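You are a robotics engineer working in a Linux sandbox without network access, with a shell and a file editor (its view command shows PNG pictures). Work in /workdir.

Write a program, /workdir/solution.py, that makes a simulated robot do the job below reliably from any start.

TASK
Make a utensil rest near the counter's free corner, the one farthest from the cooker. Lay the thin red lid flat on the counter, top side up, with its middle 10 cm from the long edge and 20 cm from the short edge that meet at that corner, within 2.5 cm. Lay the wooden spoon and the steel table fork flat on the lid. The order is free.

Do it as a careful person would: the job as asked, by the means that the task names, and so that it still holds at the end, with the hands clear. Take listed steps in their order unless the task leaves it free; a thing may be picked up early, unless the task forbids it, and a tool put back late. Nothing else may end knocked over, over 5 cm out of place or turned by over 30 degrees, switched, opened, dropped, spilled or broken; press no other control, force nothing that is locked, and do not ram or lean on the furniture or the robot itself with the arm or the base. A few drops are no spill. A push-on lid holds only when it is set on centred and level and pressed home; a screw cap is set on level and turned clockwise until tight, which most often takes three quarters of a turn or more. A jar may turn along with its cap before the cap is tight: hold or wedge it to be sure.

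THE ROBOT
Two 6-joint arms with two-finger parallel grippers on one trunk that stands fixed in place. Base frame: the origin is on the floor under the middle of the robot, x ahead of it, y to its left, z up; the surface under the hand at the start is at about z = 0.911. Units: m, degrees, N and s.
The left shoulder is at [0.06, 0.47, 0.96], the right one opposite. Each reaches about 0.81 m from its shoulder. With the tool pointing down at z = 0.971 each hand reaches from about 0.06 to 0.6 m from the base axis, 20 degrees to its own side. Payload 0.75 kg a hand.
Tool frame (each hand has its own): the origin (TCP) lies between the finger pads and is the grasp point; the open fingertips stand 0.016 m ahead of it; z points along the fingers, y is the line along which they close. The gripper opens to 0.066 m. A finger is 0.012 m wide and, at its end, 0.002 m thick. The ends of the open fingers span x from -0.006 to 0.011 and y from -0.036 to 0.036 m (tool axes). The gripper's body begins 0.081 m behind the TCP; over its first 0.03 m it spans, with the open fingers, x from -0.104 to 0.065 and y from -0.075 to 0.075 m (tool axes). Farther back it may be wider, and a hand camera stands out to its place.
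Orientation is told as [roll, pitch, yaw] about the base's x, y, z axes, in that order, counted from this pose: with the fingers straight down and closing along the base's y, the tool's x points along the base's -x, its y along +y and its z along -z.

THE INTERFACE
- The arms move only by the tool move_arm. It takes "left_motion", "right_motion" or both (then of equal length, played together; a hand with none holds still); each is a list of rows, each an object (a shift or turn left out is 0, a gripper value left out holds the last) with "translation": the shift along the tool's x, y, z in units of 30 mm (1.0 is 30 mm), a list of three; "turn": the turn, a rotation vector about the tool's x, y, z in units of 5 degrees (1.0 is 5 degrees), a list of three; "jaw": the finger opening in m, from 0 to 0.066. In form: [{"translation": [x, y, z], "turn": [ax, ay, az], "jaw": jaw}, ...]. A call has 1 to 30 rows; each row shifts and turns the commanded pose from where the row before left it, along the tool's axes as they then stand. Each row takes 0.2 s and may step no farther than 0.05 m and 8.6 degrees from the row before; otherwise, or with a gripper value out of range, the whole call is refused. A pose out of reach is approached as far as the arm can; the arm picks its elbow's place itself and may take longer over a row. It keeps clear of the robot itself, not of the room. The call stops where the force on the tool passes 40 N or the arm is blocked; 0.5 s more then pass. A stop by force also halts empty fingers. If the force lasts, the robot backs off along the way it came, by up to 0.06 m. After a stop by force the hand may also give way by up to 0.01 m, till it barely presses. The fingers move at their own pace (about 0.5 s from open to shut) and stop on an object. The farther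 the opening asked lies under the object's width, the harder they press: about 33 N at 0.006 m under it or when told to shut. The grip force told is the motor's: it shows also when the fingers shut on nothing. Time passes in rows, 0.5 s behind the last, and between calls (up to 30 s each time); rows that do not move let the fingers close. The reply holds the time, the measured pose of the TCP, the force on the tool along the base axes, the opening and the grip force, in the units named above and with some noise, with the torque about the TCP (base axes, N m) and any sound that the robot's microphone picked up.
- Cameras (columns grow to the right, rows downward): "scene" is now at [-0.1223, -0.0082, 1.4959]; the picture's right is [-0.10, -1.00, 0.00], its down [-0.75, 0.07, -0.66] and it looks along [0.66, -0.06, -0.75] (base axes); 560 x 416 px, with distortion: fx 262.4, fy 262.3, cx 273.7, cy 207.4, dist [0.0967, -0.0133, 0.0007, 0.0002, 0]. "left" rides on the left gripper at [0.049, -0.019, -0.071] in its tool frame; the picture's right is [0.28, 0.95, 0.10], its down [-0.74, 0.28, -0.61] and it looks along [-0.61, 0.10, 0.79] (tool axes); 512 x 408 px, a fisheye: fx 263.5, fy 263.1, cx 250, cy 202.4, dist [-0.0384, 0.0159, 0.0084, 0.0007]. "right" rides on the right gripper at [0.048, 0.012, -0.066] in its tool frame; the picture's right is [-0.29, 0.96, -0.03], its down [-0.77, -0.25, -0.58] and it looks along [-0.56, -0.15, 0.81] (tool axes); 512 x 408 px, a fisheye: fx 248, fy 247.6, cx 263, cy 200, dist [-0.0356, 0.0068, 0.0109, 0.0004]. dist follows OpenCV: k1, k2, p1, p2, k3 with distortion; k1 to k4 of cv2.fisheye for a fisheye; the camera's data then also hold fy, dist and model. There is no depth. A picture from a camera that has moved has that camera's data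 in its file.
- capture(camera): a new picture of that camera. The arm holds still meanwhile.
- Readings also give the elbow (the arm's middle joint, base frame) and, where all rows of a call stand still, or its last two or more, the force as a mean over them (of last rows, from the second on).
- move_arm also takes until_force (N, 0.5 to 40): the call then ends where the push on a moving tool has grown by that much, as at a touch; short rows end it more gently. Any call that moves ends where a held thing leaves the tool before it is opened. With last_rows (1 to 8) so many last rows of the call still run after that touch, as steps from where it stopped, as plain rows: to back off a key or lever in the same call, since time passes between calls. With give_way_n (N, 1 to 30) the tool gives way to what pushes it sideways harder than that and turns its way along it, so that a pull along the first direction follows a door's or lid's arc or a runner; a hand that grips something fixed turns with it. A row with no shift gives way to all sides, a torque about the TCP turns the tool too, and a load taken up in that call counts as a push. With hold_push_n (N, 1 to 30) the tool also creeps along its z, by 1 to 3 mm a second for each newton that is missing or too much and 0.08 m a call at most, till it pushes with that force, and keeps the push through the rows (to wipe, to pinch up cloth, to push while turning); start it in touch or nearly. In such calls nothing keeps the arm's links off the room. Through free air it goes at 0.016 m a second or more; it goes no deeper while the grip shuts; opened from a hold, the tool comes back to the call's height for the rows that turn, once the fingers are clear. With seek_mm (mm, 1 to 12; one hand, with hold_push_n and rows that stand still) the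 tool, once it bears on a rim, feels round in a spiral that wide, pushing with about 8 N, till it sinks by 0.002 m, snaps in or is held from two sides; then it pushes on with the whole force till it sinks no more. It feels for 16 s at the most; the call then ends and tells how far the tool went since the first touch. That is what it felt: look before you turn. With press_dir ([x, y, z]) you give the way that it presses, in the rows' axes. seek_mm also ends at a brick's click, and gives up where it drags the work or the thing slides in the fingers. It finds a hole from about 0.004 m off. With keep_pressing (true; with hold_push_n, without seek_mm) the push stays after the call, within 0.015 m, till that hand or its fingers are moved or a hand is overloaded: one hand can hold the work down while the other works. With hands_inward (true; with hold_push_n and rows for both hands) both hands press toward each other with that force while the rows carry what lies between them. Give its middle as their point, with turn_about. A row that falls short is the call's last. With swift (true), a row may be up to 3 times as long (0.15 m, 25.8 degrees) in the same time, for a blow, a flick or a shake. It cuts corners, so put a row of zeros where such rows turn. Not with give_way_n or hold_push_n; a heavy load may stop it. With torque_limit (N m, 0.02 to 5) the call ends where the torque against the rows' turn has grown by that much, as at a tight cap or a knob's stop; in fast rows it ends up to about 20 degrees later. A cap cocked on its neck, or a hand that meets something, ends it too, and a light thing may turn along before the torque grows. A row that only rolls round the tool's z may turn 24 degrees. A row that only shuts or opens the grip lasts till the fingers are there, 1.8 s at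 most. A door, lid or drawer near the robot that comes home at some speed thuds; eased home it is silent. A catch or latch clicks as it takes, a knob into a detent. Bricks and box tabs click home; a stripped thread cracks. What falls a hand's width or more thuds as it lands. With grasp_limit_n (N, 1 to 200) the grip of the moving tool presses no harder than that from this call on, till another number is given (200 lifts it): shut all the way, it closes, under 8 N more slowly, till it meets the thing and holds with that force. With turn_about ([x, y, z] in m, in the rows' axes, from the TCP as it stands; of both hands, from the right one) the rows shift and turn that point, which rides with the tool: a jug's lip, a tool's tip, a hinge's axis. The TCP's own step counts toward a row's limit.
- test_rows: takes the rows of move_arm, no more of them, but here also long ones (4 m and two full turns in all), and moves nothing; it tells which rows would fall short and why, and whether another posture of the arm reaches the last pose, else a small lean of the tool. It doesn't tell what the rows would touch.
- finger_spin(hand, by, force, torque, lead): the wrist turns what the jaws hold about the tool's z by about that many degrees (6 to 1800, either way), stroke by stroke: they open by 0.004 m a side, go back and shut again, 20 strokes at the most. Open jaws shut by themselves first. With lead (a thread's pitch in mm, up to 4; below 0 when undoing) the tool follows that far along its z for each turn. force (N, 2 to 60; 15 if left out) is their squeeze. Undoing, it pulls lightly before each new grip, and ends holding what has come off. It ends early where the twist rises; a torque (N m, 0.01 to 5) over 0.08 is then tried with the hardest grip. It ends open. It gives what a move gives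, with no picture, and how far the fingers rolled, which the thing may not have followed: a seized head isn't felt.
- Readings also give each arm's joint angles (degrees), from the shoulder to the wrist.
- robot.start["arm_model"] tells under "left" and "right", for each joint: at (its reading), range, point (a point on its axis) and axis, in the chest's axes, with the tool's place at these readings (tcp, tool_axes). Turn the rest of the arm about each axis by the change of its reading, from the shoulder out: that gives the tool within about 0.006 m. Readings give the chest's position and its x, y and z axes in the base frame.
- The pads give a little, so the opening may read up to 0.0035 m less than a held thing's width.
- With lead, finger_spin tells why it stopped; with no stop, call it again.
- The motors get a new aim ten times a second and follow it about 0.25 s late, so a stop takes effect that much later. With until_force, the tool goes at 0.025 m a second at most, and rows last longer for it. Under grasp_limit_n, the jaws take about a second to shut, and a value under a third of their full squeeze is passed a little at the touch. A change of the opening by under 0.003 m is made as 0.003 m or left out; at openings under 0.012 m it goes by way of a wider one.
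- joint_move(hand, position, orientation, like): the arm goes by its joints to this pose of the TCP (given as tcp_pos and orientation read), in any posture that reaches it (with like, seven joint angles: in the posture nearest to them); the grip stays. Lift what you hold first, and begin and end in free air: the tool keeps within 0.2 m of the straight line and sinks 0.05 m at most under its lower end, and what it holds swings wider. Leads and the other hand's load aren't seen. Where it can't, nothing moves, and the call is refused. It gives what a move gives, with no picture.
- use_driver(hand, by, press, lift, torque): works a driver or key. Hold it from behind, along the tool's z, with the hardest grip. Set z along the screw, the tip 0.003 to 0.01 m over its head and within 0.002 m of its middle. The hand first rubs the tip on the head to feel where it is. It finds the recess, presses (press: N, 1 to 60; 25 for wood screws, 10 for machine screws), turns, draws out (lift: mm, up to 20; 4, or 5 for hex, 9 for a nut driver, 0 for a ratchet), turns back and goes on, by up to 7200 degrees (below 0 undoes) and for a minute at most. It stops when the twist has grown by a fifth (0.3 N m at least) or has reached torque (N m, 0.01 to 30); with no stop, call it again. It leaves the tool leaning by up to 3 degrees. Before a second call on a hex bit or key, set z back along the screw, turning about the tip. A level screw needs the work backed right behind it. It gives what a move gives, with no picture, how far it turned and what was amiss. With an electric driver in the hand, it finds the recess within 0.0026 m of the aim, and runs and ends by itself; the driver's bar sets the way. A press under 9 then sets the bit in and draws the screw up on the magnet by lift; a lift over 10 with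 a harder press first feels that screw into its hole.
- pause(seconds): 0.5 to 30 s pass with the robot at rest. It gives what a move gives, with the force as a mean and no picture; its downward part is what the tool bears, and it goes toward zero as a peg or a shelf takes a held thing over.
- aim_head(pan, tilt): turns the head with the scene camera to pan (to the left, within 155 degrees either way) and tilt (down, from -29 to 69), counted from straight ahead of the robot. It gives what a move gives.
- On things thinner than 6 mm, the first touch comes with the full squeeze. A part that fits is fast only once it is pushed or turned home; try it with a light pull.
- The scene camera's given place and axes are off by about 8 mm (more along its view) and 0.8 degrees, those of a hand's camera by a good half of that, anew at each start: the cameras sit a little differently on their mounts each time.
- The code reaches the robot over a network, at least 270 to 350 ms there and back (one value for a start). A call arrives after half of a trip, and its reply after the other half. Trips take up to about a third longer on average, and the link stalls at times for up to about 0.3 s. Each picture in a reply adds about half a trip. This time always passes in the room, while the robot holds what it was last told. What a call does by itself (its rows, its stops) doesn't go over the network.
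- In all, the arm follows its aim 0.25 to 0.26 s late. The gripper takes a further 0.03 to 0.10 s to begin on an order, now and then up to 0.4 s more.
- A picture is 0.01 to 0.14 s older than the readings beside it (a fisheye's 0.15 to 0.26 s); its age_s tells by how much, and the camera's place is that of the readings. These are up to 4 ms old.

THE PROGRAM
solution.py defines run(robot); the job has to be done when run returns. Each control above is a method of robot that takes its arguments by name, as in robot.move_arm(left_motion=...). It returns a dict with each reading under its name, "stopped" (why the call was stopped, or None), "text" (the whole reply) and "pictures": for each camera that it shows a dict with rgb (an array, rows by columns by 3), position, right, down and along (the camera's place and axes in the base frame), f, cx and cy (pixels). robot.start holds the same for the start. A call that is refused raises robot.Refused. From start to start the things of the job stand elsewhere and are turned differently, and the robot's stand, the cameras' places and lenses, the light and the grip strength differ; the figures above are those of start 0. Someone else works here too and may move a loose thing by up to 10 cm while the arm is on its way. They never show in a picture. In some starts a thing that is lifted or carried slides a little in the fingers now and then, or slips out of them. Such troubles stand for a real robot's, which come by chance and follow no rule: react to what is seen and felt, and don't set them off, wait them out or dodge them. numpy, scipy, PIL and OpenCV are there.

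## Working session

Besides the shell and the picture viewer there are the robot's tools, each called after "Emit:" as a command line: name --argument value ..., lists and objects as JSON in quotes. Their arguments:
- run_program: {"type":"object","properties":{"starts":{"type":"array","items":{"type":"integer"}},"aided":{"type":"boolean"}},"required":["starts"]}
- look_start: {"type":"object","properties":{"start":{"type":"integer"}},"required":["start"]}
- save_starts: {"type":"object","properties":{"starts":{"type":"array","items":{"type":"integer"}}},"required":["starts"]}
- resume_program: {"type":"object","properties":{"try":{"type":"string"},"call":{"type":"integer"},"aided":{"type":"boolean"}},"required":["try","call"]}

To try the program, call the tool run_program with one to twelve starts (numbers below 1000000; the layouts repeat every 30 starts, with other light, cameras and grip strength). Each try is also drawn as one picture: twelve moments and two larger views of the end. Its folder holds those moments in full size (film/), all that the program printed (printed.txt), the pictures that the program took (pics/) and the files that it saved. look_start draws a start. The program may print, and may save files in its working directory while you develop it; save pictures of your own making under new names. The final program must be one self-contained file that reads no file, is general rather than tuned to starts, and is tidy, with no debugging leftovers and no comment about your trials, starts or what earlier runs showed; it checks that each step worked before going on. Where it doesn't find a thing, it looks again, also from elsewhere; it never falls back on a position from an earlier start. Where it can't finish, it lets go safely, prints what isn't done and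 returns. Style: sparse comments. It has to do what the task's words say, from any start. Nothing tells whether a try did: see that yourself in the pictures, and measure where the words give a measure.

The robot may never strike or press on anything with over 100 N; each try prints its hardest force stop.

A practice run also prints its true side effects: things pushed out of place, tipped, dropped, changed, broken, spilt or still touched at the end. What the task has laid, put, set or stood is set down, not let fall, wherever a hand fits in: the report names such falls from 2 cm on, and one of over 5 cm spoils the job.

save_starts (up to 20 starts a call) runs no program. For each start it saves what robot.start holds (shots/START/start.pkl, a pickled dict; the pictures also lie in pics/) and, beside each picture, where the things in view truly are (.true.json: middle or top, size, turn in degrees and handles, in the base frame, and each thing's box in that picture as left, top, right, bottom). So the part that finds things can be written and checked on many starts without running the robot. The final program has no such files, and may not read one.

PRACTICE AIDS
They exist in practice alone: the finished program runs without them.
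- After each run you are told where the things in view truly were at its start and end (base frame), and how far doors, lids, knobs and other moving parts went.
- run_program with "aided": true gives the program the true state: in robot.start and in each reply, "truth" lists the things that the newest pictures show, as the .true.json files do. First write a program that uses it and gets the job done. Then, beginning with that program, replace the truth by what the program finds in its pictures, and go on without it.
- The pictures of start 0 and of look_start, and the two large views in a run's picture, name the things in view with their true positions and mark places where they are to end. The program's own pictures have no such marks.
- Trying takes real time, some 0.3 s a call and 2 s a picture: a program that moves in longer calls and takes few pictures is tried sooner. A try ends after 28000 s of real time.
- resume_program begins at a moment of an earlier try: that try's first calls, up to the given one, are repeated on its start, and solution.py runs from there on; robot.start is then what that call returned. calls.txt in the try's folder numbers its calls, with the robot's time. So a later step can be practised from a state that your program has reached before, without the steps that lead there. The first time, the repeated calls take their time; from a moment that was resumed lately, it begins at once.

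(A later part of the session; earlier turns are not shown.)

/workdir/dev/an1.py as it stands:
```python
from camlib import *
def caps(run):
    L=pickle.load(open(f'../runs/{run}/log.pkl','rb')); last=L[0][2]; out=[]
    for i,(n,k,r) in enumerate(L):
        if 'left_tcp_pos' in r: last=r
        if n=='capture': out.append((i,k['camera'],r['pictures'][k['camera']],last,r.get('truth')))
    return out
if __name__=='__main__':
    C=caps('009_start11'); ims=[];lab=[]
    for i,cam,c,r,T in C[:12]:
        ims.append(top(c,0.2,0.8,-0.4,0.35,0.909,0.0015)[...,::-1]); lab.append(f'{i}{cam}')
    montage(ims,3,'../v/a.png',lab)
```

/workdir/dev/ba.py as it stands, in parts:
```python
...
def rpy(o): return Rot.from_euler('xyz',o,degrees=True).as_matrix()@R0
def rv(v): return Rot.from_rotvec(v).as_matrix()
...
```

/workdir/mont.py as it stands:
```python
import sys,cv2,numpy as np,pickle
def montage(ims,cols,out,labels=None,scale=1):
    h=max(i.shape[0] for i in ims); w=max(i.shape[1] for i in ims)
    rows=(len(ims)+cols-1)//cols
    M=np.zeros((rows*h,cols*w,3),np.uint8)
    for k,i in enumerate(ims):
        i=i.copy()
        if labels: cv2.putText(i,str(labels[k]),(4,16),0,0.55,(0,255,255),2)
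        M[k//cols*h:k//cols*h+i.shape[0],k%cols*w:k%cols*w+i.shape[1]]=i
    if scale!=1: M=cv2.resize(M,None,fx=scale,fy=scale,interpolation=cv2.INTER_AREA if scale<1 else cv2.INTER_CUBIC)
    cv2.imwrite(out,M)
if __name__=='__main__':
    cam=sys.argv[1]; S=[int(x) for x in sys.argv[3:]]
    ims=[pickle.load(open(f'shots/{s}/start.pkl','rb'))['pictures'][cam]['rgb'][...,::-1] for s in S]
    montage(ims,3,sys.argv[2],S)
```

View /workdir/v/a.png

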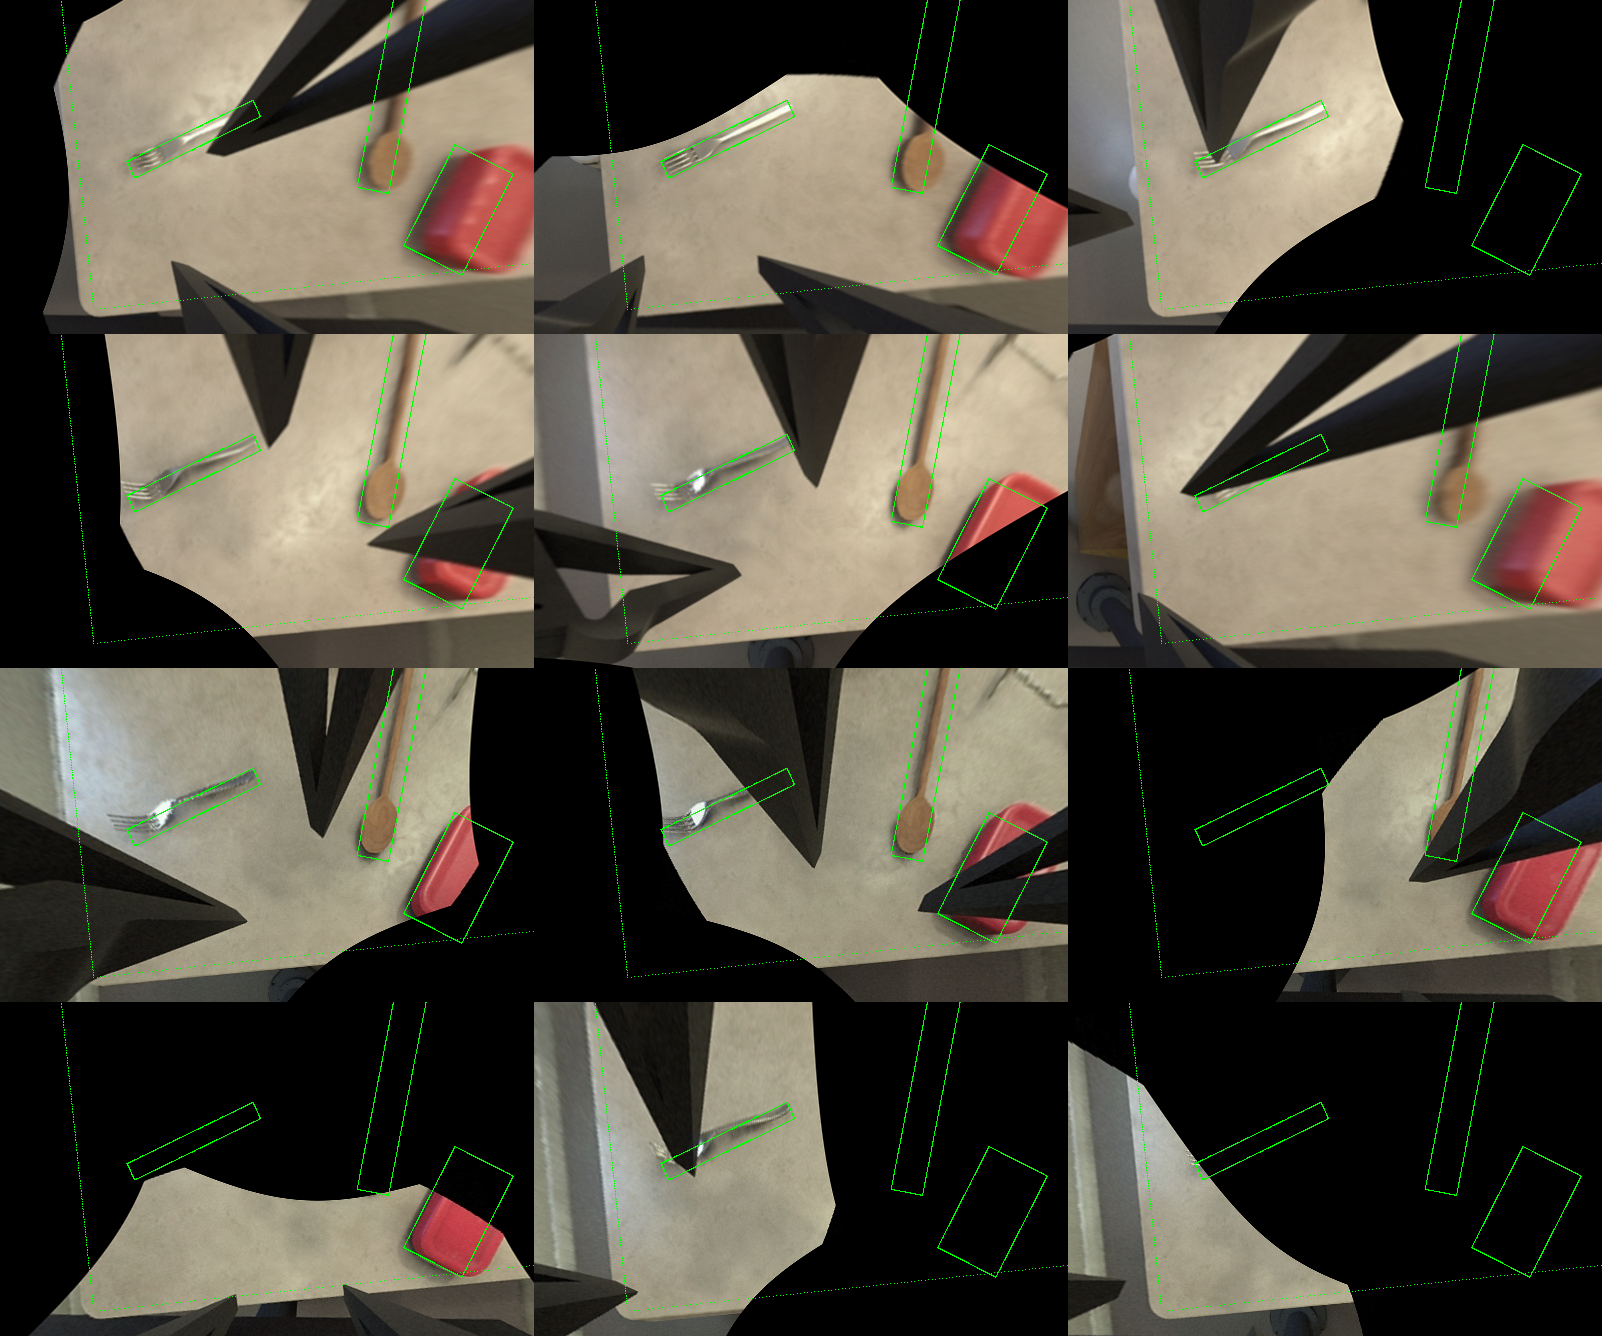

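```bash
cd /workdir/dev; cat > fitm.py <<'E'
from ba import *
def fk_axes(m,q):
    R=np.eye(3); t=np.zeros(3); A=[];P=[]
    for j in (0,1,3,4,5,6):
        a=np.array(m['axis'][j]);p=np.array(m['point'][j])
        A.append(R@a);P.append(R@p+t+[0,0,0.96]); Q=rv(a*np.radians(q[j]-m['at'][j])); t=R@(p-Q@p)+t; R=R@Q
    return np.array(A),np.array(P)
def sk(v): return np.array([[0,-v[2],v[1]],[v[2],0,-v[0]],[-v[1],v[0],0]])
for run in ['009_start8','009_start0','009_start11']:
    C=[x for x in caps(run) if x[1]!='scene']; x,cnt=pickle.load(open(f'ba_{run}.pkl','rb'))
    S=pickle.load(open(f'../runs/{run}/log.pkl','rb'))[0][2]
    for model in ('const','joint','joint+t','joint+t+sag'):
      for h in('left','right'):
        Js=[];Y=[]
        for i,(k,cam,c,r,T) in enumerate(C):
            if cam!=h or cnt[i]<200 or r[h+'_joint angles'][3]<18: continue
            q=r[h+'_joint angles']; p=np.array(r[h+'_tcp_pos']); R=rpy(r[h+'_orientation']); H=rv([0,0,np.radians(q[0]*(-1 if h=='left' else 1))])
            A,P=fk_axes(S['arm_model'][h],q); cols=[]
            cols.append(np.r_[np.zeros((3,3)),R]); cols.append(np.r_[R,sk(c['position']-p)@R])
            Jq=np.r_[A.T,np.cross(A,p-P).T]
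            if model=='const': cols+= [np.r_[H,np.zeros((3,3))],np.r_[np.zeros((3,3)),H]]
            else: cols.append(Jq)
            if '+t' in model: cols+=[np.r_[np.zeros((3,3)),H]]
            if 'sag' in model: cols.append(Jq[:,1:2]*np.hypot(*(p-P[1])[:2]))
            G=np.zeros((6,4)); G[3,0]=G[4,1]=1; G[2,2]=1; G[3:,2]=np.cross([0,0,1],p-[0.4,0,0]); G[3:,3]=c['position']-[0.4,0,0.91]
            cols.append(G)
            W=np.array([1/0.004]*3+[1000]*3)
            Js.append(np.hstack(cols)*W[:,None]); Y.append(x[i]*W)
        J=np.vstack(Js);Y=np.concatenate(Y); n=J.shape[1]
        pr=np.ones(n)/0.05; pr[:3]=1/0.006; pr[3:6]=1/0.008; pr[-4:]=1/0.02
        if '+t' in model: pr[12:15]=1/0.01
        s=np.linalg.solve(J.T@J+np.diag(pr**2),J.T@Y); e=(Y-J@s).reshape(-1,6)
        print(run[4:],model,h,'rms deg',np.round(np.degrees(e[:,:3].std(0)*0.004),2),'mm',np.round(e[:,3:].std(0),1),'mount',np.round(s[:3]*1000,1),np.round(np.degrees(s[3:6]),1),'|',np.round(np.degrees(s[6:12]),1) if model!='const' else '',np.round(s[12:]*1000) if model!='const' else '')
E
python3 fitm.py
```

```text
start8 const left rms deg [0.14 0.12 0.44] mm [0.4 0.3 1. ] mount [ 2.1  0.2 -4.5] [ 0.1  0.2 -0.5] |  
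start8 const right rms deg [0.1  0.22 0.05] mm [0.3 0.2 0.9] mount [7.2 6.3 3. ] [-0.2  0.1  0.8] |  
start8 joint left rms deg [0.09 0.08 0.09] mm [0.2 0.2 0.5] mount [ 3.2  0.3 -0.1] [ 0.1  0.1 -0. ] | [ 0.4  0.4 -0.4 -4.1  1.1  0.7] [ -0. -14.   4. -11.]
start8 joint right rms deg [0.08 0.13 0.06] mm [0.3 0.3 0.9] mount [ 8.5  5.8 -6.2] [-0.1  0.   0. ] | [ 1.6  2.1 -4.  -3.3 -2.6  1.7] [-13. -12.   3. -17.]
start8 joint+t left rms deg [0.09 0.08 0.09] mm [0.2 0.2 0.5] mount [ 3.1  0.3 -0.3] [ 0.1  0.1 -0. ] | [ 0.4  0.5 -0.5 -4.1  1.3  0.7] [ -1.  -0.  -1.   1. -16.   4.  -9.]
start8 joint+t right rms deg [0.08 0.13 0.06] mm [0.3 0.2 0.8] mount [ 8.   5.7 -5.7] [-0.1  0.   0. ] | [ 1.7  2.5 -4.2 -3.3 -2.8  1.8] [-9.  2. -0. -6. -7.  4. -5.]
start8 joint+t+sag left rms deg [0.09 0.08 0.09] mm [0.1 0.2 0.5] mount [ 3.2  0.3 -0.3] [ 0.1  0.1 -0. ] | [ 0.4  0.3 -0.5 -4.1  1.3  0.7] [ -0.  -0.  -2.   3.   1. -15.   4. -10.]
start8 joint+t+sag right rms deg [0.06 0.12 0.06] mm [0.3 0.2 0.5] mount [ 8.1  5.7 -3.8] [-0.2  0.   0. ] | [ 1.7 -0.1 -2.6 -3.3 -2.8  2. ] [-4.  6. -3. 38. -2. -8.  7. -7.]
start0 const left rms deg [0.11 0.1  0.05] mm [0.2 0.3 1.3] mount [4.3 2.2 3.5] [-0.3 -0.2 -0.9] |  
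start0 const right rms deg [0.1  0.14 0.14] mm [0.3 0.1 1.3] mount [-3.7 -7.1 -9. ] [-0.  -0.5 -0.8] |  
start0 joint left rms deg [0.06 0.04 0.02] mm [0.1 0.1 0.3] mount [4.7 2.9 1.8] [-0.3 -0.2 -0.1] | [ 0.7 -0.2  0.1  0.2 -1.8  1.6] [-2. 10. -5.  0.]
start0 joint right rms deg [0.05 0.06 0.06] mm [0.2 0.1 0.3] mount [-2.5 -6.2  0. ] [-0.  -0.5 -0. ] | [-1.4  0.5 -0.4  2.   2.1 -1.4] [-0.  6. -6.  2.]
start0 joint+t left rms deg [0.06 0.04 0.02] mm [0.1 0.1 0.3] mount [4.7 2.9 1.2] [-0.3 -0.2 -0.1] | [ 0.7 -0.3 -0.2  0.2 -1.5  1.6] [ 0.  1. -3. -2.  9. -4.  1.]
start0 joint+t right rms deg [0.05 0.06 0.06] mm [0.2 0.1 0.2] mount [-2.4 -6.1 -0.7] [-0.  -0.5 -0. ] | [-1.2  0.6  0.1  2.   1.4 -1.3] [-1. -2.  3. -2.  6. -7.  0.]
start0 joint+t+sag left rms deg [0.06 0.04 0.02] mm [0.1 0.1 0.2] mount [4.7 2.9 0.9] [-0.3 -0.2 -0.1] | [ 0.7  0.2 -0.4  0.2 -1.5  1.6] [-1.  1. -3. -7. -2.  9. -4.  2.]
start0 joint+t+sag right rms deg [0.06 0.06 0.06] mm [0.2 0.1 0.2] mount [-2.4 -6.1 -0.6] [-0.  -0.5 -0. ] | [-1.2  0.4  0.2  2.   1.5 -1.3] [ 0. -3.  3.  3. -2.  6. -7. -1.]
start11 const left rms deg [0.11 0.07 0.6 ] mm [1.  1.2 2.7] mount [ 4.3 -8.5 10.5] [ 0.   0.4 -2.4] |  
start11 const right rms deg [0.17 0.21 0.07] mm [0.3 0.3 0.9] mount [-2.7  1.3 -6.4] [-0.6 -0.   1.1] |  
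start11 joint left rms deg [0.11 0.11 0.12] mm [1.4 1.4 1.4] mount [ 3.7 -6.1 -0.4] [ 0.   0.4 -0.1] | [-0.5 -1.  -0.1  4.4 -3.5  3.4] [-3. 11. -1. -6.]
start11 joint right rms deg [0.14 0.1  0.08] mm [0.4 0.4 0.3] mount [-1.7  0.5 -3.1] [-0.6 -0.   0.1] | [-0.3  1.7 -1.2 -2.4 -0.   2.2] [ -8.   7.  -7. -10.]
start11 joint+t left rms deg [0.09 0.07 0.14] mm [0.3 0.6 0.9] mount [ 2.  -5.7 -2.5] [ 0.   0.4 -0.1] | [-1.1 -0.1  0.4  4.5 -4.9  3.1] [-20. -17.   1.  14.   5.  -5.  27.]
start11 joint+t right rms deg [0.14 0.1  0.08] mm [0.4 0.4 0.3] mount [-1.9  0.5 -2.6] [-0.6 -0.   0.1] | [-0.3  1.8 -1.2 -2.4 -0.2  2.2] [-3.  2.  1. -5.  9. -6. -5.]
start11 joint+t+sag left rms deg [0.09 0.12 0.14] mm [0.3 0.6 0.8] mount [ 2.4 -5.8 -2.1] [ 0.   0.4 -0.1] | [-1.1 -1.2  0.8  4.5 -4.7  3.1] [-14. -16.   0.  14.  12.   8.  -5.  20.]
start11 joint+t+sag right rms deg [0.15 0.1  0.08] mm [0.3 0.4 0.2] mount [-1.9  0.5 -1.8] [-0.6 -0.   0.1] | [-0.3  0.7 -0.5 -2.4 -0.3  2.3] [-1.  4.  0. 15. -4.  8. -5. -6.]
```

```bash
cd /workdir/dev; cat > fr.py <<'E'
from ba import *
def Ry(a): return rv([0,a,0])
def Rz(a): return rv([0,0,a])
def ik(S,p,R,L1=0.30594,L2=0.3,L3=0.2):
    d=p-L3*R[:,2]-S; hd=np.arctan2(d[1],d[0]); D=np.linalg.norm(d); el=np.arctan2(d[2],np.hypot(d[0],d[1]))
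    a1=np.pi/2-el-np.arccos(min(1,(L1**2+D*D-L2**2)/(2*L1*D))); a2=np.pi/2-el+np.arccos(min(1,(L2**2+D*D-L1**2)/(2*L2*D)))
    M=(Rz(hd)@Ry(a2)).T@R
    return np.degrees([hd,a1,a2-a1,np.arctan2(M[1,2],M[0,2]),np.arccos(M[2,2]),np.arctan2(M[2,1],-M[2,0])])
for run in ['009_start8','009_start11']:
  L=pickle.load(open(f'../runs/{run}/log.pkl','rb')); s=L[0][2]
  m=s['arm_model']['right']; P=np.array(m['point']); print(np.linalg.norm(P[3]-P[1]),np.linalg.norm(P[5]-P[3]),np.linalg.norm(m['tcp']-P[5]))
  for h,sg in(('right',-1),):
    S=np.array([0.06,0.47*sg,0.96]); p=np.array(s[h+'_tcp_pos']);R=rpy(s[h+'_orientation']); print(ik(S,p,R).round(2),s['arm_model'][h]['at'])
    qp=ik(S,p,R)
    for n,k,r in L[1:54]:
        if n!='move_arm' or h+'_motion' not in k: continue
        for row in k[h+'_motion']:
            p=p+R@np.array(row.get('translation',[0,0,0]))*0.03; R=R@rv(np.radians(np.array(row.get('turn',[0,0,0]))*5))
        q=ik(S,p,R); qm=ik(S,np.array(r[h+'_tcp_pos']),rpy(r[h+'_orientation']))
        print(np.round(q-qp,0),np.round(qm-q,2)); qp=q
L=pickle.load(open(f'../runs/005_start0/log.pkl','rb')); s=L[0][2]
L=pickle.load(open(f'../runs/004_start0/log.pkl','rb')); s=L[0][2]
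p=np.array(s[h+'_tcp_pos']);R=rpy(s[h+'_orientation']);qp=ik(S,p,R)
for n,k,r in L[1:17]:
        for row in k[h+'_motion']:
            p=p+R@np.array(row.get('translation',[0,0,0]))*0.03; R=R@rv(np.radians(np.array(row.get('turn',[0,0,0]))*5))
        q=ik(S,p,R); qm=ik(S,np.array(r[h+'_tcp_pos']),rpy(r[h+'_orientation']))
        print(np.round(q-qp,1),np.round(qm-q,2)); qp=q
E
python3 fr.py
```

```text
0.3058098265262253 0.30002899859846877 0.19971452125471495
[4.9130e+01 1.1450e+01 6.5070e+01 5.0000e-02 1.0419e+02 4.9040e+01] [49.1, 0.16, 0.0, 76.39, 0.13, 104.16, 48.97]
[  0. -19.  18.  -0.   1. -49.] [-0.18  1.03 -0.68  0.   -0.25  0.27]
[-118.   -0.    0.   -0.    0.   -0.] [-0.34  0.42  0.85  0.81 -0.06 -0.69]
[102.  37. -29.   0.  -8.   0.] [-0.52 -0.82  0.95  0.4  -0.33 -0.24]
[17.  8. -9.  0.  2. -0.] [ 0.02 -1.06  1.5  -0.1  -0.54 -0.1 ]
[ 0.  0.  0. -0.  0. 70.] [ 0.05 -0.4   0.49 -0.   -0.09 -0.45]
[ 0.  0.  0. -0.  0. 70.] [-0.   -0.29  0.22  0.11 -0.36 -0.08]
[   0.    0.    0.   -0.    0. -210.] [-0.   -0.23  0.07 -0.13  0.11  0.58]
[0. 0. 0. 0. 0. 0.] [ 0.03 -0.23  0.12 -0.03  0.02  0.12]
[  0.   0.   0.  -0.   0. -70.] [ 0.01 -0.22  0.1  -0.13 -0.03  0.39]
[ 15.   9. -12.  -0. -16. 140.] [-0.05 -1.11  2.   -0.08 -0.69 -0.32]
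[ 0.  0.  0. -0.  0. 90.] [ 0.06 -0.24  0.22 -0.33  0.12 -0.23]
[  -0.   -0.    0.    0.   -0. -180.] [ 0.07 -0.05  0.38 -0.38 -0.04  0.21]
0.3058110854759847 0.30003388142008225 0.19981564002850227
[39.07 12.49 72.61  0.   95.53 38.97] [39.07, 1.33, 0.0, 83.79, 0.03, 95.6, 38.88]
[  0. -20.  10.  -0.   9. -39.] [-0.19  0.63 -0.35 -0.   -0.48  0.46]
[-108.   -0.    0.    0.    0.   -0.] [-0.39  0.95 -0.11  1.02 -0.03 -0.39]
[102.  37. -29.  -0.  -8.   0.] [ 0.02  0.5  -0.7   0.1   0.3   0.17]
[17.  8. -9. -0.  2. -0.] [ 0.32 -0.54  0.56 -0.3  -0.22  0.27]
[ 0.  0.  0.  0.  0. 70.] [ 0.16  0.08 -0.24 -0.03  0.26 -0.14]
[ 0.  0.  0.  0.  0. 70.] [ 0.14  0.19 -0.25 -0.09 -0.15 -0.07]
[   0.    0.    0.   -0.    0. -210.] [ 0.05  0.32 -0.59 -0.23  0.25  0.51]
[0. 0. 0. 0. 0. 0.] [ 0.05  0.32 -0.59 -0.23  0.25  0.41]
[  0.   0.   0.  -0.   0. -70.] [ 0.08  0.34 -0.58 -0.35  0.13  0.23]
[ 15.   9. -12.  -0. -16. 140.] [ 0.   -0.28  0.57 -0.51  0.1  -0.21]
[ 0.  0.  0. -0. -0. 90.] [ 0.06  0.45 -0.55 -0.3   0.2  -0.32]
[   0.    0.    0.    0.    0. -180.] [ 0.1   0.56 -0.65 -0.55  0.49  0.41]
[  0.    2.  -12.6  -0.    9.8   0. ] [-0.01 -0.68  0.82 -0.01 -0.28 -0.01]
[0. 0. 0. 0. 0. 0.] [ 0.01 -0.54  0.44 -0.01 -0.04  0.  ]
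[0. 0. 0. 0. 0. 0.] [ 0.01 -0.54  0.44 -0.01 -0.04  0.  ]
[0. 0. 0. 0. 0. 0.] [ 0.01 -0.54  0.44 -0.01 -0.04  0.  ]
[-0.3  0.5 -0.6  0.   0.2 -0.3] [ 0.17 -0.72  0.59 -0.01 -0.    0.07]
[-0.3  0.5 -0.7  0.   0.2 -0.3] [ 0.16 -0.52  0.12 -0.01  0.26  0.06]
[-0.3  0.5 -0.7  0.   0.2 -0.3] [ 0.14 -0.52  0.1  -0.01  0.28  0.13]
[-0.3  0.5 -0.7  0.   0.2 -0.3] [ 0.15 -0.55  0.12 -0.01  0.28  0.15]
[ 0.  -0.2  1.  -0.  -0.7 -0. ] [ 0.15 -0.29 -0.79 -0.03  0.66  0.14]
[ 0.  -0.2  0.9 -0.  -0.7  0. ] [ 0.15 -0.04 -0.87 -0.09  0.7   0.12]
[ 0.  -0.2  0.9 -0.  -0.7  0. ] [ 0.13  0.2  -0.63 -0.07  0.5   0.11]
[ 0.  -0.2  0.9 -0.  -0.7  0. ] [ 0.06  0.47 -0.69  0.01  0.36  0.06]
[ 0.   0.2 -0.9  0.   0.7  0. ] [ 0.04  0.17  0.39 -0.05 -0.21  0.02]
[ 0.   0.2 -0.9  0.   0.7  0. ] [ 0.04 -0.02  0.78 -0.05 -0.41  0.03]
[ 0.   0.2 -0.9  0.   0.7 -0. ] [ 0.03 -0.23  0.39 -0.   -0.16  0.03]
[ 0.   0.2 -1.   0.   0.7  0. ] [ 0.03 -0.56  0.75 -0.01 -0.33  0.03]
```

```bash
cd /workdir; ls; ls dev runs; cat dev/lib1.py; cat dev/camlib.py
```

```text
crops.py
dev
last.py
mont.py
pics
runs
shots
solution.py
start0
summ.py
v
dev:
an1.py
ba.py
ba2.py
ba_009_start0.pkl
ba_009_start11.pkl
ba_009_start8.pkl
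camlib.py
e1.py
e2.py
e3.py
e4.py
e5.py
e6.py
fitm.py
fr.py
lib0.py
lib1.py

runs:
002_start1
004_start0
005_start0
006_start0
007_start0
008_start0
009_start0
009_start11
009_start8
import numpy as np, cv2, pickle, time
from scipy.spatial.transform import Rotation as Rot
R0=np.diag([-1.,1.,-1.]); UP=np.array([0,0,1.])
def rpy(o): return Rot.from_euler('xyz',o,degrees=True).as_matrix()@R0
def rv(v): return Rot.from_rotvec(v).as_matrix()
def torv(R): return Rot.from_matrix(R).as_rotvec()
def wrap(a): return (a+np.pi)%(2*np.pi)-np.pi
LOG=[]
class Arm:
    def __init__(s,b,h):
        s.b=b; s.h=h; m=b.r.start['arm_model'][h]; P=np.array(m['point'])+b.r.start['chest position']
        s.S=P[1]; s.L1=np.linalg.norm(P[3]-P[1]); s.L2=np.linalg.norm(P[5]-P[3]); s.L3=np.linalg.norm(np.array(m['tcp'])-m['point'][5])
        s.cmd=s.pose()
    def pose(s): return np.array(s.b.last[s.h+'_tcp_pos']),rpy(s.b.last[s.h+'_orientation'])
    def ik(s,p,R):
        d=p-s.L3*R[:,2]-s.S; hd=np.arctan2(d[1],d[0]); r=np.hypot(d[0],d[1]); D=np.linalg.norm(d)
        if D>0.598: return None
        el=np.arctan2(d[2],r)
        a1=np.pi/2-el-np.arccos((s.L1**2+D*D-s.L2**2)/(2*s.L1*D)); a2=np.pi/2-el+np.arccos((s.L2**2+D*D-s.L1**2)/(2*s.L2*D))
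        u=np.array([np.cos(hd),np.sin(hd),0]); l=np.cross(UP,u); f=np.sin(a2)*u+np.cos(a2)*UP; n=np.cross(l,f)
        z=R[:,2]; q6=np.arccos(f@z); l2=np.cross(f,z); l2/=np.linalg.norm(l2); q5=np.arctan2(np.cross(l,l2)@f,l@l2)
        q7=np.arctan2(np.cross(l2,R[:,1])@z,l2@R[:,1])
        return np.degrees([hd,a1-np.arctan(0.2),a2-a1+np.arctan(0.2),q5,q6,q7])
    def ok(s,p,R):
        q=s.ik(p,R); return q is not None and q[1]<68 and q[4]<123 and abs(q[5])<170
    def polar(s,p,R):
        d=p-s.S; hd=np.arctan2(d[1],d[0]); Q=rv(-hd*UP)@R
        ax=np.cross(-UP,Q[:,2]); n=np.linalg.norm(ax); t=ax/max(n,1e-9)*np.arctan2(n,-Q[2,2])
        Y=rv(-t)@Q@R0
        return np.array([hd,np.hypot(d[0],d[1]),p[2],t[0],t[1],np.arctan2(Y[1,0],Y[0,0])])
    def cart(s,c):
        return np.array([s.S[0]+c[1]*np.cos(c[0]),s.S[1]+c[1]*np.sin(c[0]),c[2]]),rv(c[0]*UP)@rv([c[3],c[4],0])@rv(c[5]*UP)@R0
    def go(s,p,R=None,step=0.03,ang=7,jaw=None,hold=0,tag='',**k):
        p=np.array(p,float); R=s.cmd[1] if R is None else R
        a=s.polar(*s.cmd); c=s.polar(p,R); d=c-a
        n=int(np.ceil(max(1,np.linalg.norm([d[0]*max(a[1],c[1]),d[1],d[2]])/step,np.degrees(np.hypot(abs(d[0]+d[5]),np.hypot(d[3],d[4])+abs(d[0])*0.7))/ang)))
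        W=[s.cmd]+[s.cart(a+d*(i+1)/n) for i in range(n)]
        if not all(s.ok(*w) for w in W[1:]): print('   path not ok',[int(s.ok(*w)) for w in W[1:]])
        rows=[{'translation':(Ra.T@(pb-pa)/0.03).tolist(),'turn':(np.degrees(torv(Ra.T@Rb))/5).tolist()} for (pa,Ra),(pb,Rb) in zip(W,W[1:])]+[{}]*hold
        if jaw is not None: rows[0]['jaw']=jaw
        for i in range(0,len(rows),30):
            r=s.b.call('move_arm',**{s.h+'_motion':rows[i:i+30]},**k)
            if r['stopped']: break
        s.cmd=(p,R); s.show(tag)
    def touch(s,f=4,n=20,tag=''):
        p,R=s.cmd
        r=s.b.call('move_arm',**{s.h+'_motion':[{}]*n},hold_push_n=f,press_dir=(R.T@-UP).tolist())
        s.cmd=(np.r_[p[:2],s.pose()[0][2]-0.008],R); s.show('touch '+tag)
    def show(s,tag=''):
        r=s.b.last; p,R=s.pose(); h=s.h
        print(f"{len(LOG)-1} {tag} t={r['clock']:.1f} {h}",r[h+'_tcp_pos'],'err',np.round((p-s.cmd[0])*1000,1),'rot',np.round(np.degrees(torv(R@s.cmd[1].T)),1),'F',r[h+'_force'],'gap',r[h+'_finger_gap'],r[h+'_gripper_force'],r['stopped'] or '',[l for l in r['text'].split('\n') if 'reach' in l] or '')
class Bot:
    def __init__(s,robot):
        s.r=robot; s.last=robot.start; LOG.append(('start',{},robot.start))
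        s.A={h:Arm(s,h) for h in('left','right')}
    def call(s,name,**k):
        r=getattr(s.r,name)(**k)
        LOG.append((name,k,r))
        if 'left_tcp_pos' in r: s.last=r
        return r
    def cap(s,c): return s.call('capture',camera=c)['pictures'][c]
    def park(s,h):
        A=s.A[h]; sg=1 if h=='left' else -1
        A.go(A.cart(np.r_[A.polar(*A.cmd)[0],0.25,1.14,0,0,0])[0],A.cart(np.r_[A.polar(*A.cmd)[0],0.25,1.14,0,0,0])[1],tag='retract',jaw=0.066)
        A.go(*A.cart(np.array([sg*1.2,0.25,1.14,0,0,0])),tag='park')
def save(): pickle.dump(LOG,open('log.pkl','wb'))
def truth(r): return {t['name']:t for t in r['truth']}
def run(robot):
    try: main(robot)
    finally: save()
import numpy as np, cv2, json, pickle, sys
sys.path.insert(0,'/workdir')
from mont import montage
from scipy.spatial.transform import Rotation as Rot
def camR(c): 
    R=np.array([c['right'],c['down'],c['along']],float).T
    u,_,vt=np.linalg.svd(R); return u@vt
def project(c,P,R=None,t=None):
    R=camR(c) if R is None else R; t=np.array(c['position']) if t is None else t
    X=(np.asarray(P,float)-t)@R
    d=c['dist']
    if c['model']=='fisheye':
        r=np.hypot(X[...,0],X[...,1])+1e-12; th=np.arctan2(r,X[...,2]); t2=th*th
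        k=th*(1+t2*(d[0]+t2*(d[1]+t2*(d[2]+t2*d[3]))))/r
        x,y=X[...,0]*k,X[...,1]*k
        bad=th>1.3
    else:
        z=np.maximum(X[...,2],1e-6); a,b=X[...,0]/z,X[...,1]/z; r2=a*a+b*b
        k=1+r2*(d[0]+r2*(d[1]+r2*d[4]))
        x=a*k+2*d[2]*a*b+d[3]*(r2+2*a*a); y=b*k+d[2]*(r2+2*b*b)+2*d[3]*a*b
        bad=r2>3.5
    uv=np.stack([x*c['f']+c['cx'],y*c['fy']+c['cy']],-1); uv[bad]=-1000
    return uv
def top(c,x0,x1,y0,y1,z,res,R=None,t=None):
    xs=np.arange(x1,x0,-res); ys=np.arange(y1,y0,-res)
    P=np.stack(np.broadcast_arrays(xs[:,None],ys[None,:],z),-1)
    uv=project(c,P,R,t).astype(np.float32)
    return cv2.remap(c['rgb'],uv[...,0],uv[...,1],cv2.INTER_CUBIC)
def rect(t,z=None,n=30):
    c=np.array(t.get('centre',t.get('top'))); y=np.radians(t['yaw']); u=np.array([np.cos(y),np.sin(y),0]); v=np.array([-u[1],u[0],0])
    if z is not None: c[2]=z
    a,b=t['size'][0]/2,t['size'][1]/2
    K=[c+a*u+b*v,c+a*u-b*v,c-a*u-b*v,c-a*u+b*v]
    return np.concatenate([np.linspace(K[i],K[(i+1)%4],n) for i in range(4)])
def overlay(c,things,R=None,t=None):
    im=c['rgb'][...,::-1].copy()
    for T in things:
        if T.get('size') is None or 'yaw' not in T: continue
        z=T['foot_top_z'][1] if T['name']=='lid' else None
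        for u,v in project(c,rect(T,z,400 if 'counter' in T['name'] else 60),R,t):
            if 0<=u<im.shape[1]-1 and 0<=v<im.shape[0]-1: im[int(round(v)),int(round(u))]=(0,255,0)
    return im
```

```bash
cd /workdir; cat dev/ba2.py; echo ------; cat dev/ba.py; echo -----; cat dev/an1.py; echo ----; cat dev/e6.py; echo ----; cat summ.py; cat mont.py; cat last.py
```

```text
from ba import *
run=sys.argv[1]
C=[x for x in caps(run) if x[1]!='scene']
Ts={t['name']:t for t in caps(run)[0][4]}; z=Ts['laminate counter']['top'][2]
N=len(C); x=np.zeros((N,6))
def pose(i,v):
    c=C[i][2]; p=np.array(C[i][3][C[i][1]+'_tcp_pos']); Q=rv(v[:3])
    return Q@camR(c),p+Q@(c['position']-p)+v[3:]
def w2(u,v): return np.c_[X1-np.asarray(v)*RES,Y1-np.asarray(u)*RES,np.full(len(u),z)]
for it,(S,thr) in enumerate([(34,0.5),(22,0.5),(10,0.5),(5,0.5)]):
    P=[pose(i,x[i]) for i in range(N)]; TX=[tex(C[i][2],z,*P[i]) for i in range(N)]
    M=[]; r=16
    for i in range(N):
      for j in range(i+1,N):
        (a,ma),(b,mb)=TX[i],TX[j]; A=[];B=[]
        okk=cv2.blur((ma&mb).astype(np.float32),(2*r+1,2*r+1))>0.9
        for v in range(r+S,a.shape[0]-r-S,18):
          for u in range(r+S,a.shape[1]-r-S,18):
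            if not okk[v,u]: continue
            pa=a[v-r:v+r+1,u-r:u+r+1]
            if (np.abs(pa)>0.024).mean()>0.03: continue
            s=cv2.matchTemplate(b[v-r-S:v+r+S+1,u-r-S:u+r+S+1],pa,cv2.TM_CCOEFF_NORMED)
            k=np.unravel_index(s.argmax(),s.shape)
            if s[k]<thr or min(k)==0 or max(k)==2*S: continue
            f=lambda m,c,p:(m-p)/(2*(m-2*c+p))
            A.append((u,v));B.append((u+k[1]-S+f(s[k[0],k[1]-1],s[k],s[k[0],k[1]+1]),v+k[0]-S+f(s[k[0]-1,k[1]],s[k],s[k[0]+1,k[1]])))
        if len(A)>=4:
            ra=(w2(*np.array(A).T)-P[i][1])@P[i][0]; rb=(w2(*np.array(B).T)-P[j][1])@P[j][0]
            M.append((i,j,ra,rb))
    def res(xx):
        xx=xx.reshape(N,6); P=[pose(i,xx[i]) for i in range(N)]; out=[]
        for i,j,ra,rb in M:
            da=ra@P[i][0].T; db=rb@P[j][0].T
            pa=P[i][1]+da*((z-P[i][1][2])/da[:,2:]); pb=P[j][1]+db*((z-P[j][1][2])/db[:,2:])
            sc=0.22/(0.5*(P[i][1][2]+P[j][1][2])-z)
            out.append((pa-pb)[:,:2].ravel()/0.001*sc)
        out.append((xx/[0.1,0.1,0.1,0.015,0.015,0.015]).ravel()); return np.concatenate(out)
    from scipy.sparse import lil_matrix
    n=sum(2*len(m[2]) for m in M); Sp=lil_matrix((n+6*N,6*N)); k=0
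    for i,j,ra,rb in M: Sp[k:k+2*len(ra),6*i:6*i+6]=1; Sp[k:k+2*len(ra),6*j:6*j+6]=1; k+=2*len(ra)
    for q in range(6*N): Sp[n+q,q]=1
    xx=x.ravel().copy()
    for k in range(12):
        r0=res(xx); J=np.zeros((len(r0),6*N))
        for q in range(6*N):
            d=xx.copy(); d[q]+=1e-6; J[:,q]=(res(d)-r0)/1e-6
        w=np.ones(len(r0)); e=np.hypot(r0[:n:2],r0[1:n:2]); w[:n]=np.repeat(1/(1+(e/max(1.5,12*0.7**k*(it==0)))**2),2)
        xx-=np.linalg.solve(J.T@(J*w[:,None]),J.T@(w*r0))
        if it>0 and k>2: break
    x=xx.reshape(N,6); print(it,len(M),n//2,np.median(e),(e<2).mean())
cnt=np.zeros(N,int)
for i,j,ra,rb in M: cnt[i]+=len(ra); cnt[j]+=len(ra)
for i in range(N):
    h=C[i][1]; r=C[i][3]; q=r[h+'_joint angles']; hd=np.radians(q[0]*(-1 if h=='left' else 1)); H=rv([0,0,hd]); Rt=rpy(r[h+'_orientation'])
    print(h,cnt[i],np.round(q,0)[[0,1,3,4,5,6]],'arm-frame rot',np.round(np.degrees(H.T@x[i,:3]),1),'pos',np.round(H.T@x[i,3:]*1000,1))
pickle.dump((x,cnt),open(f'ba_{run}.pkl','wb'))
ims=[top(C[i][2],0.25,0.75,-0.45,0.35,z,0.0015,*pose(i,x[i]))[...,::-1].copy() for i in range(N)]
for im in ims:
    for T in Ts.values():
        if T.get('size'):
            for p in rect(T,n=300):
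                u,v=int(round((0.35-p[1])/0.0015)),int(round((0.75-p[0])/0.0015))
                if 0<=u<im.shape[1] and 0<=v<im.shape[0]: im[v,u]=(0,255,0)
montage([ims[k] for k in(1,2,3,5,7,10,13,14,15,17,18,20)],3,'../v/a.png')
------
from an1 import *
from scipy.optimize import least_squares
from scipy import ndimage as ndi
R0=np.diag([-1.,1.,-1.])
def rpy(o): return Rot.from_euler('xyz',o,degrees=True).as_matrix()@R0
def rv(v): return Rot.from_rotvec(v).as_matrix()
def rays(c,uv):
    K=np.array([[c['f'],0,c['cx']],[0,c['fy'],c['cy']],[0,0,1]]); uv=np.asarray(uv,float).reshape(-1,1,2)
    if c['model']=='fisheye': n=cv2.fisheye.undistortPoints(uv,K,np.array(c['dist'],float))
    else: n=cv2.undistortPoints(uv,K,np.array(c['dist'],float))
    n=np.c_[n.reshape(-1,2),np.ones(len(n))]; return n/np.linalg.norm(n,axis=1)[:,None]
X0,X1,Y0,Y1,RES=0.25,0.9,-0.6,0.45,0.0015
def tex(c,z,R=None,t=None):
    im=top(c,X0,X1,Y0,Y1,z,RES,R,t).astype(np.float32)
    g=im.mean(2); ch=im/(g[...,None]+1)
    xs=np.arange(X1,X0,-RES); ys=np.arange(Y1,Y0,-RES); t=c['position']
    near=np.hypot(xs[:,None]-t[0],ys[None]-t[1])<(0.36 if c['model']=='fisheye' else 2)
    br=(g>90)&near
    med=np.median(ch[br],axis=0); gm=np.median(g[br])
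    m=(np.abs(ch-med).max(2)<0.06)&(g>0.6*gm)&near
    m=ndi.binary_erosion(m,iterations=4)
    lg=np.log(g+1); mf=m.astype(np.float32)
    G=lambda a,s: cv2.GaussianBlur(a,(0,0),s)
    hp=G(lg*mf,1.2)/(G(mf,1.2)+1e-6)-G(lg*mf,5)/(G(mf,5)+1e-6)
    hp=hp*mf
    return np.clip(hp,-0.025,0.025),m
if __name__=='__main__':
    C=caps(sys.argv[1]); ims=[];lab=[]
    for i,cam,c,r,T in C[:6]:
        hp,m=tex(c,0.909); ims.append(cv2.cvtColor(np.uint8(128+hp*5000),8)); lab.append(f'{i}{cam}')
    montage(ims,2,'../v/a.png',lab)
-----
from camlib import *
def caps(run):
    L=pickle.load(open(f'../runs/{run}/log.pkl','rb')); last=L[0][2]; out=[]
    for i,(n,k,r) in enumerate(L):
        if 'left_tcp_pos' in r: last=r
        if n=='capture': out.append((i,k['camera'],r['pictures'][k['camera']],last,r.get('truth')))
    return out
if __name__=='__main__':
    C=caps('009_start11'); ims=[];lab=[]
    for i,cam,c,r,T in C[:12]:
        ims.append(top(c,0.2,0.8,-0.4,0.35,0.909,0.0015)[...,::-1]); lab.append(f'{i}{cam}')
    montage(ims,3,'../v/a.png',lab)
----
def main(robot):
    b=Bot(robot)
    for h in b.A: print(np.round(b.A[h].ik(*b.A[h].pose()),1),robot.start[h+'_joint angles']); b.park(h)
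    b.call('aim_head',pan=0,tilt=48); b.cap('scene')
    for h,sg in(('left',1),('right',-1)):
        A=b.A[h]
        for hd,r,t,spins in ((-40,0.48,0,(0,-70,-140,70,140)),(-55,0.58,20,(0,-90,90)),(-25,0.40,0,(0,90,-90) if sg>0 else ()),(-45,0.68,38,(0,-140) )):
            for sp in spins:
                A.go(*A.cart(np.array([np.radians(hd*sg if sg>0 else -hd+10),r,1.05,0,-np.radians(t),np.radians(sp)])),hold=2,tag=f'{hd} {r} {t} {sp}')
                b.cap(h)
        b.park(h)
    b.cap('scene')
----
import json,glob,pickle,numpy as np,os
for s in sorted(int(x) for x in os.listdir('shots')):
    f=f'shots/{s}/pics/000_scene.true.json'
    if not os.path.exists(f): continue
    T={}
    for c in ['left','right','scene']:
        for t in json.load(open(f'shots/{s}/pics/000_{c}.true.json'))['things']: T[t['name']]=t
    d=pickle.load(open(f'shots/{s}/start.pkl','rb'))
    print(s,d['head pan, tilt'],d['left_tcp_pos'],d['right_tcp_pos'], 'f',d['pictures']['scene']['f'], np.round(d['pictures']['scene']['position'],2))
    if 'laminate counter' in T:
        c=T['laminate counter']; y=np.radians(c['yaw']); u=np.array([np.cos(y),np.sin(y)]); v=np.array([-u[1],u[0]])
        cs=[np.array(c['top'][:2])+a*u*c['size'][0]/2+b*v*c['size'][1]/2 for a in(-1,1) for b in(-1,1)]
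        print('     counter',c['top'],c['size'],c['yaw'],[tuple(np.round(k,3).tolist()) for k in cs])
    for n,t in T.items():
        if n in('laminate counter','pepper mill head'): continue
        print('    ',n,t.get('centre',t.get('top')),t.get('size'),t.get('yaw'),t.get('tilt'),t.get('foot_top_z'))
import sys,cv2,numpy as np,pickle
def montage(ims,cols,out,labels=None,scale=1):
    h=max(i.shape[0] for i in ims); w=max(i.shape[1] for i in ims)
    rows=(len(ims)+cols-1)//cols
    M=np.zeros((rows*h,cols*w,3),np.uint8)
    for k,i in enumerate(ims):
        i=i.copy()
        if labels: cv2.putText(i,str(labels[k]),(4,16),0,0.55,(0,255,255),2)
        M[k//cols*h:k//cols*h+i.shape[0],k%cols*w:k%cols*w+i.shape[1]]=i
    if scale!=1: M=cv2.resize(M,None,fx=scale,fy=scale,interpolation=cv2.INTER_AREA if scale<1 else cv2.INTER_CUBIC)
    cv2.imwrite(out,M)
if __name__=='__main__':
    cam=sys.argv[1]; S=[int(x) for x in sys.argv[3:]]
    ims=[pickle.load(open(f'shots/{s}/start.pkl','rb'))['pictures'][cam]['rgb'][...,::-1] for s in S]
    montage(ims,3,sys.argv[2],S)
import cv2,glob,sys
from mont import montage
d=sys.argv[1]; F=sorted(glob.glob(f'runs/{d}*/pics/*.png'))
sel=eval('F['+sys.argv[2]+']')
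montage([cv2.imread(f) for f in sel],int(sys.argv[3]) if len(sys.argv)>3 else 3,'v/a.png',[f.split('/')[-1][:-4] for f in sel],float(sys.argv[4]) if len(sys.argv)>4 else 1)
```

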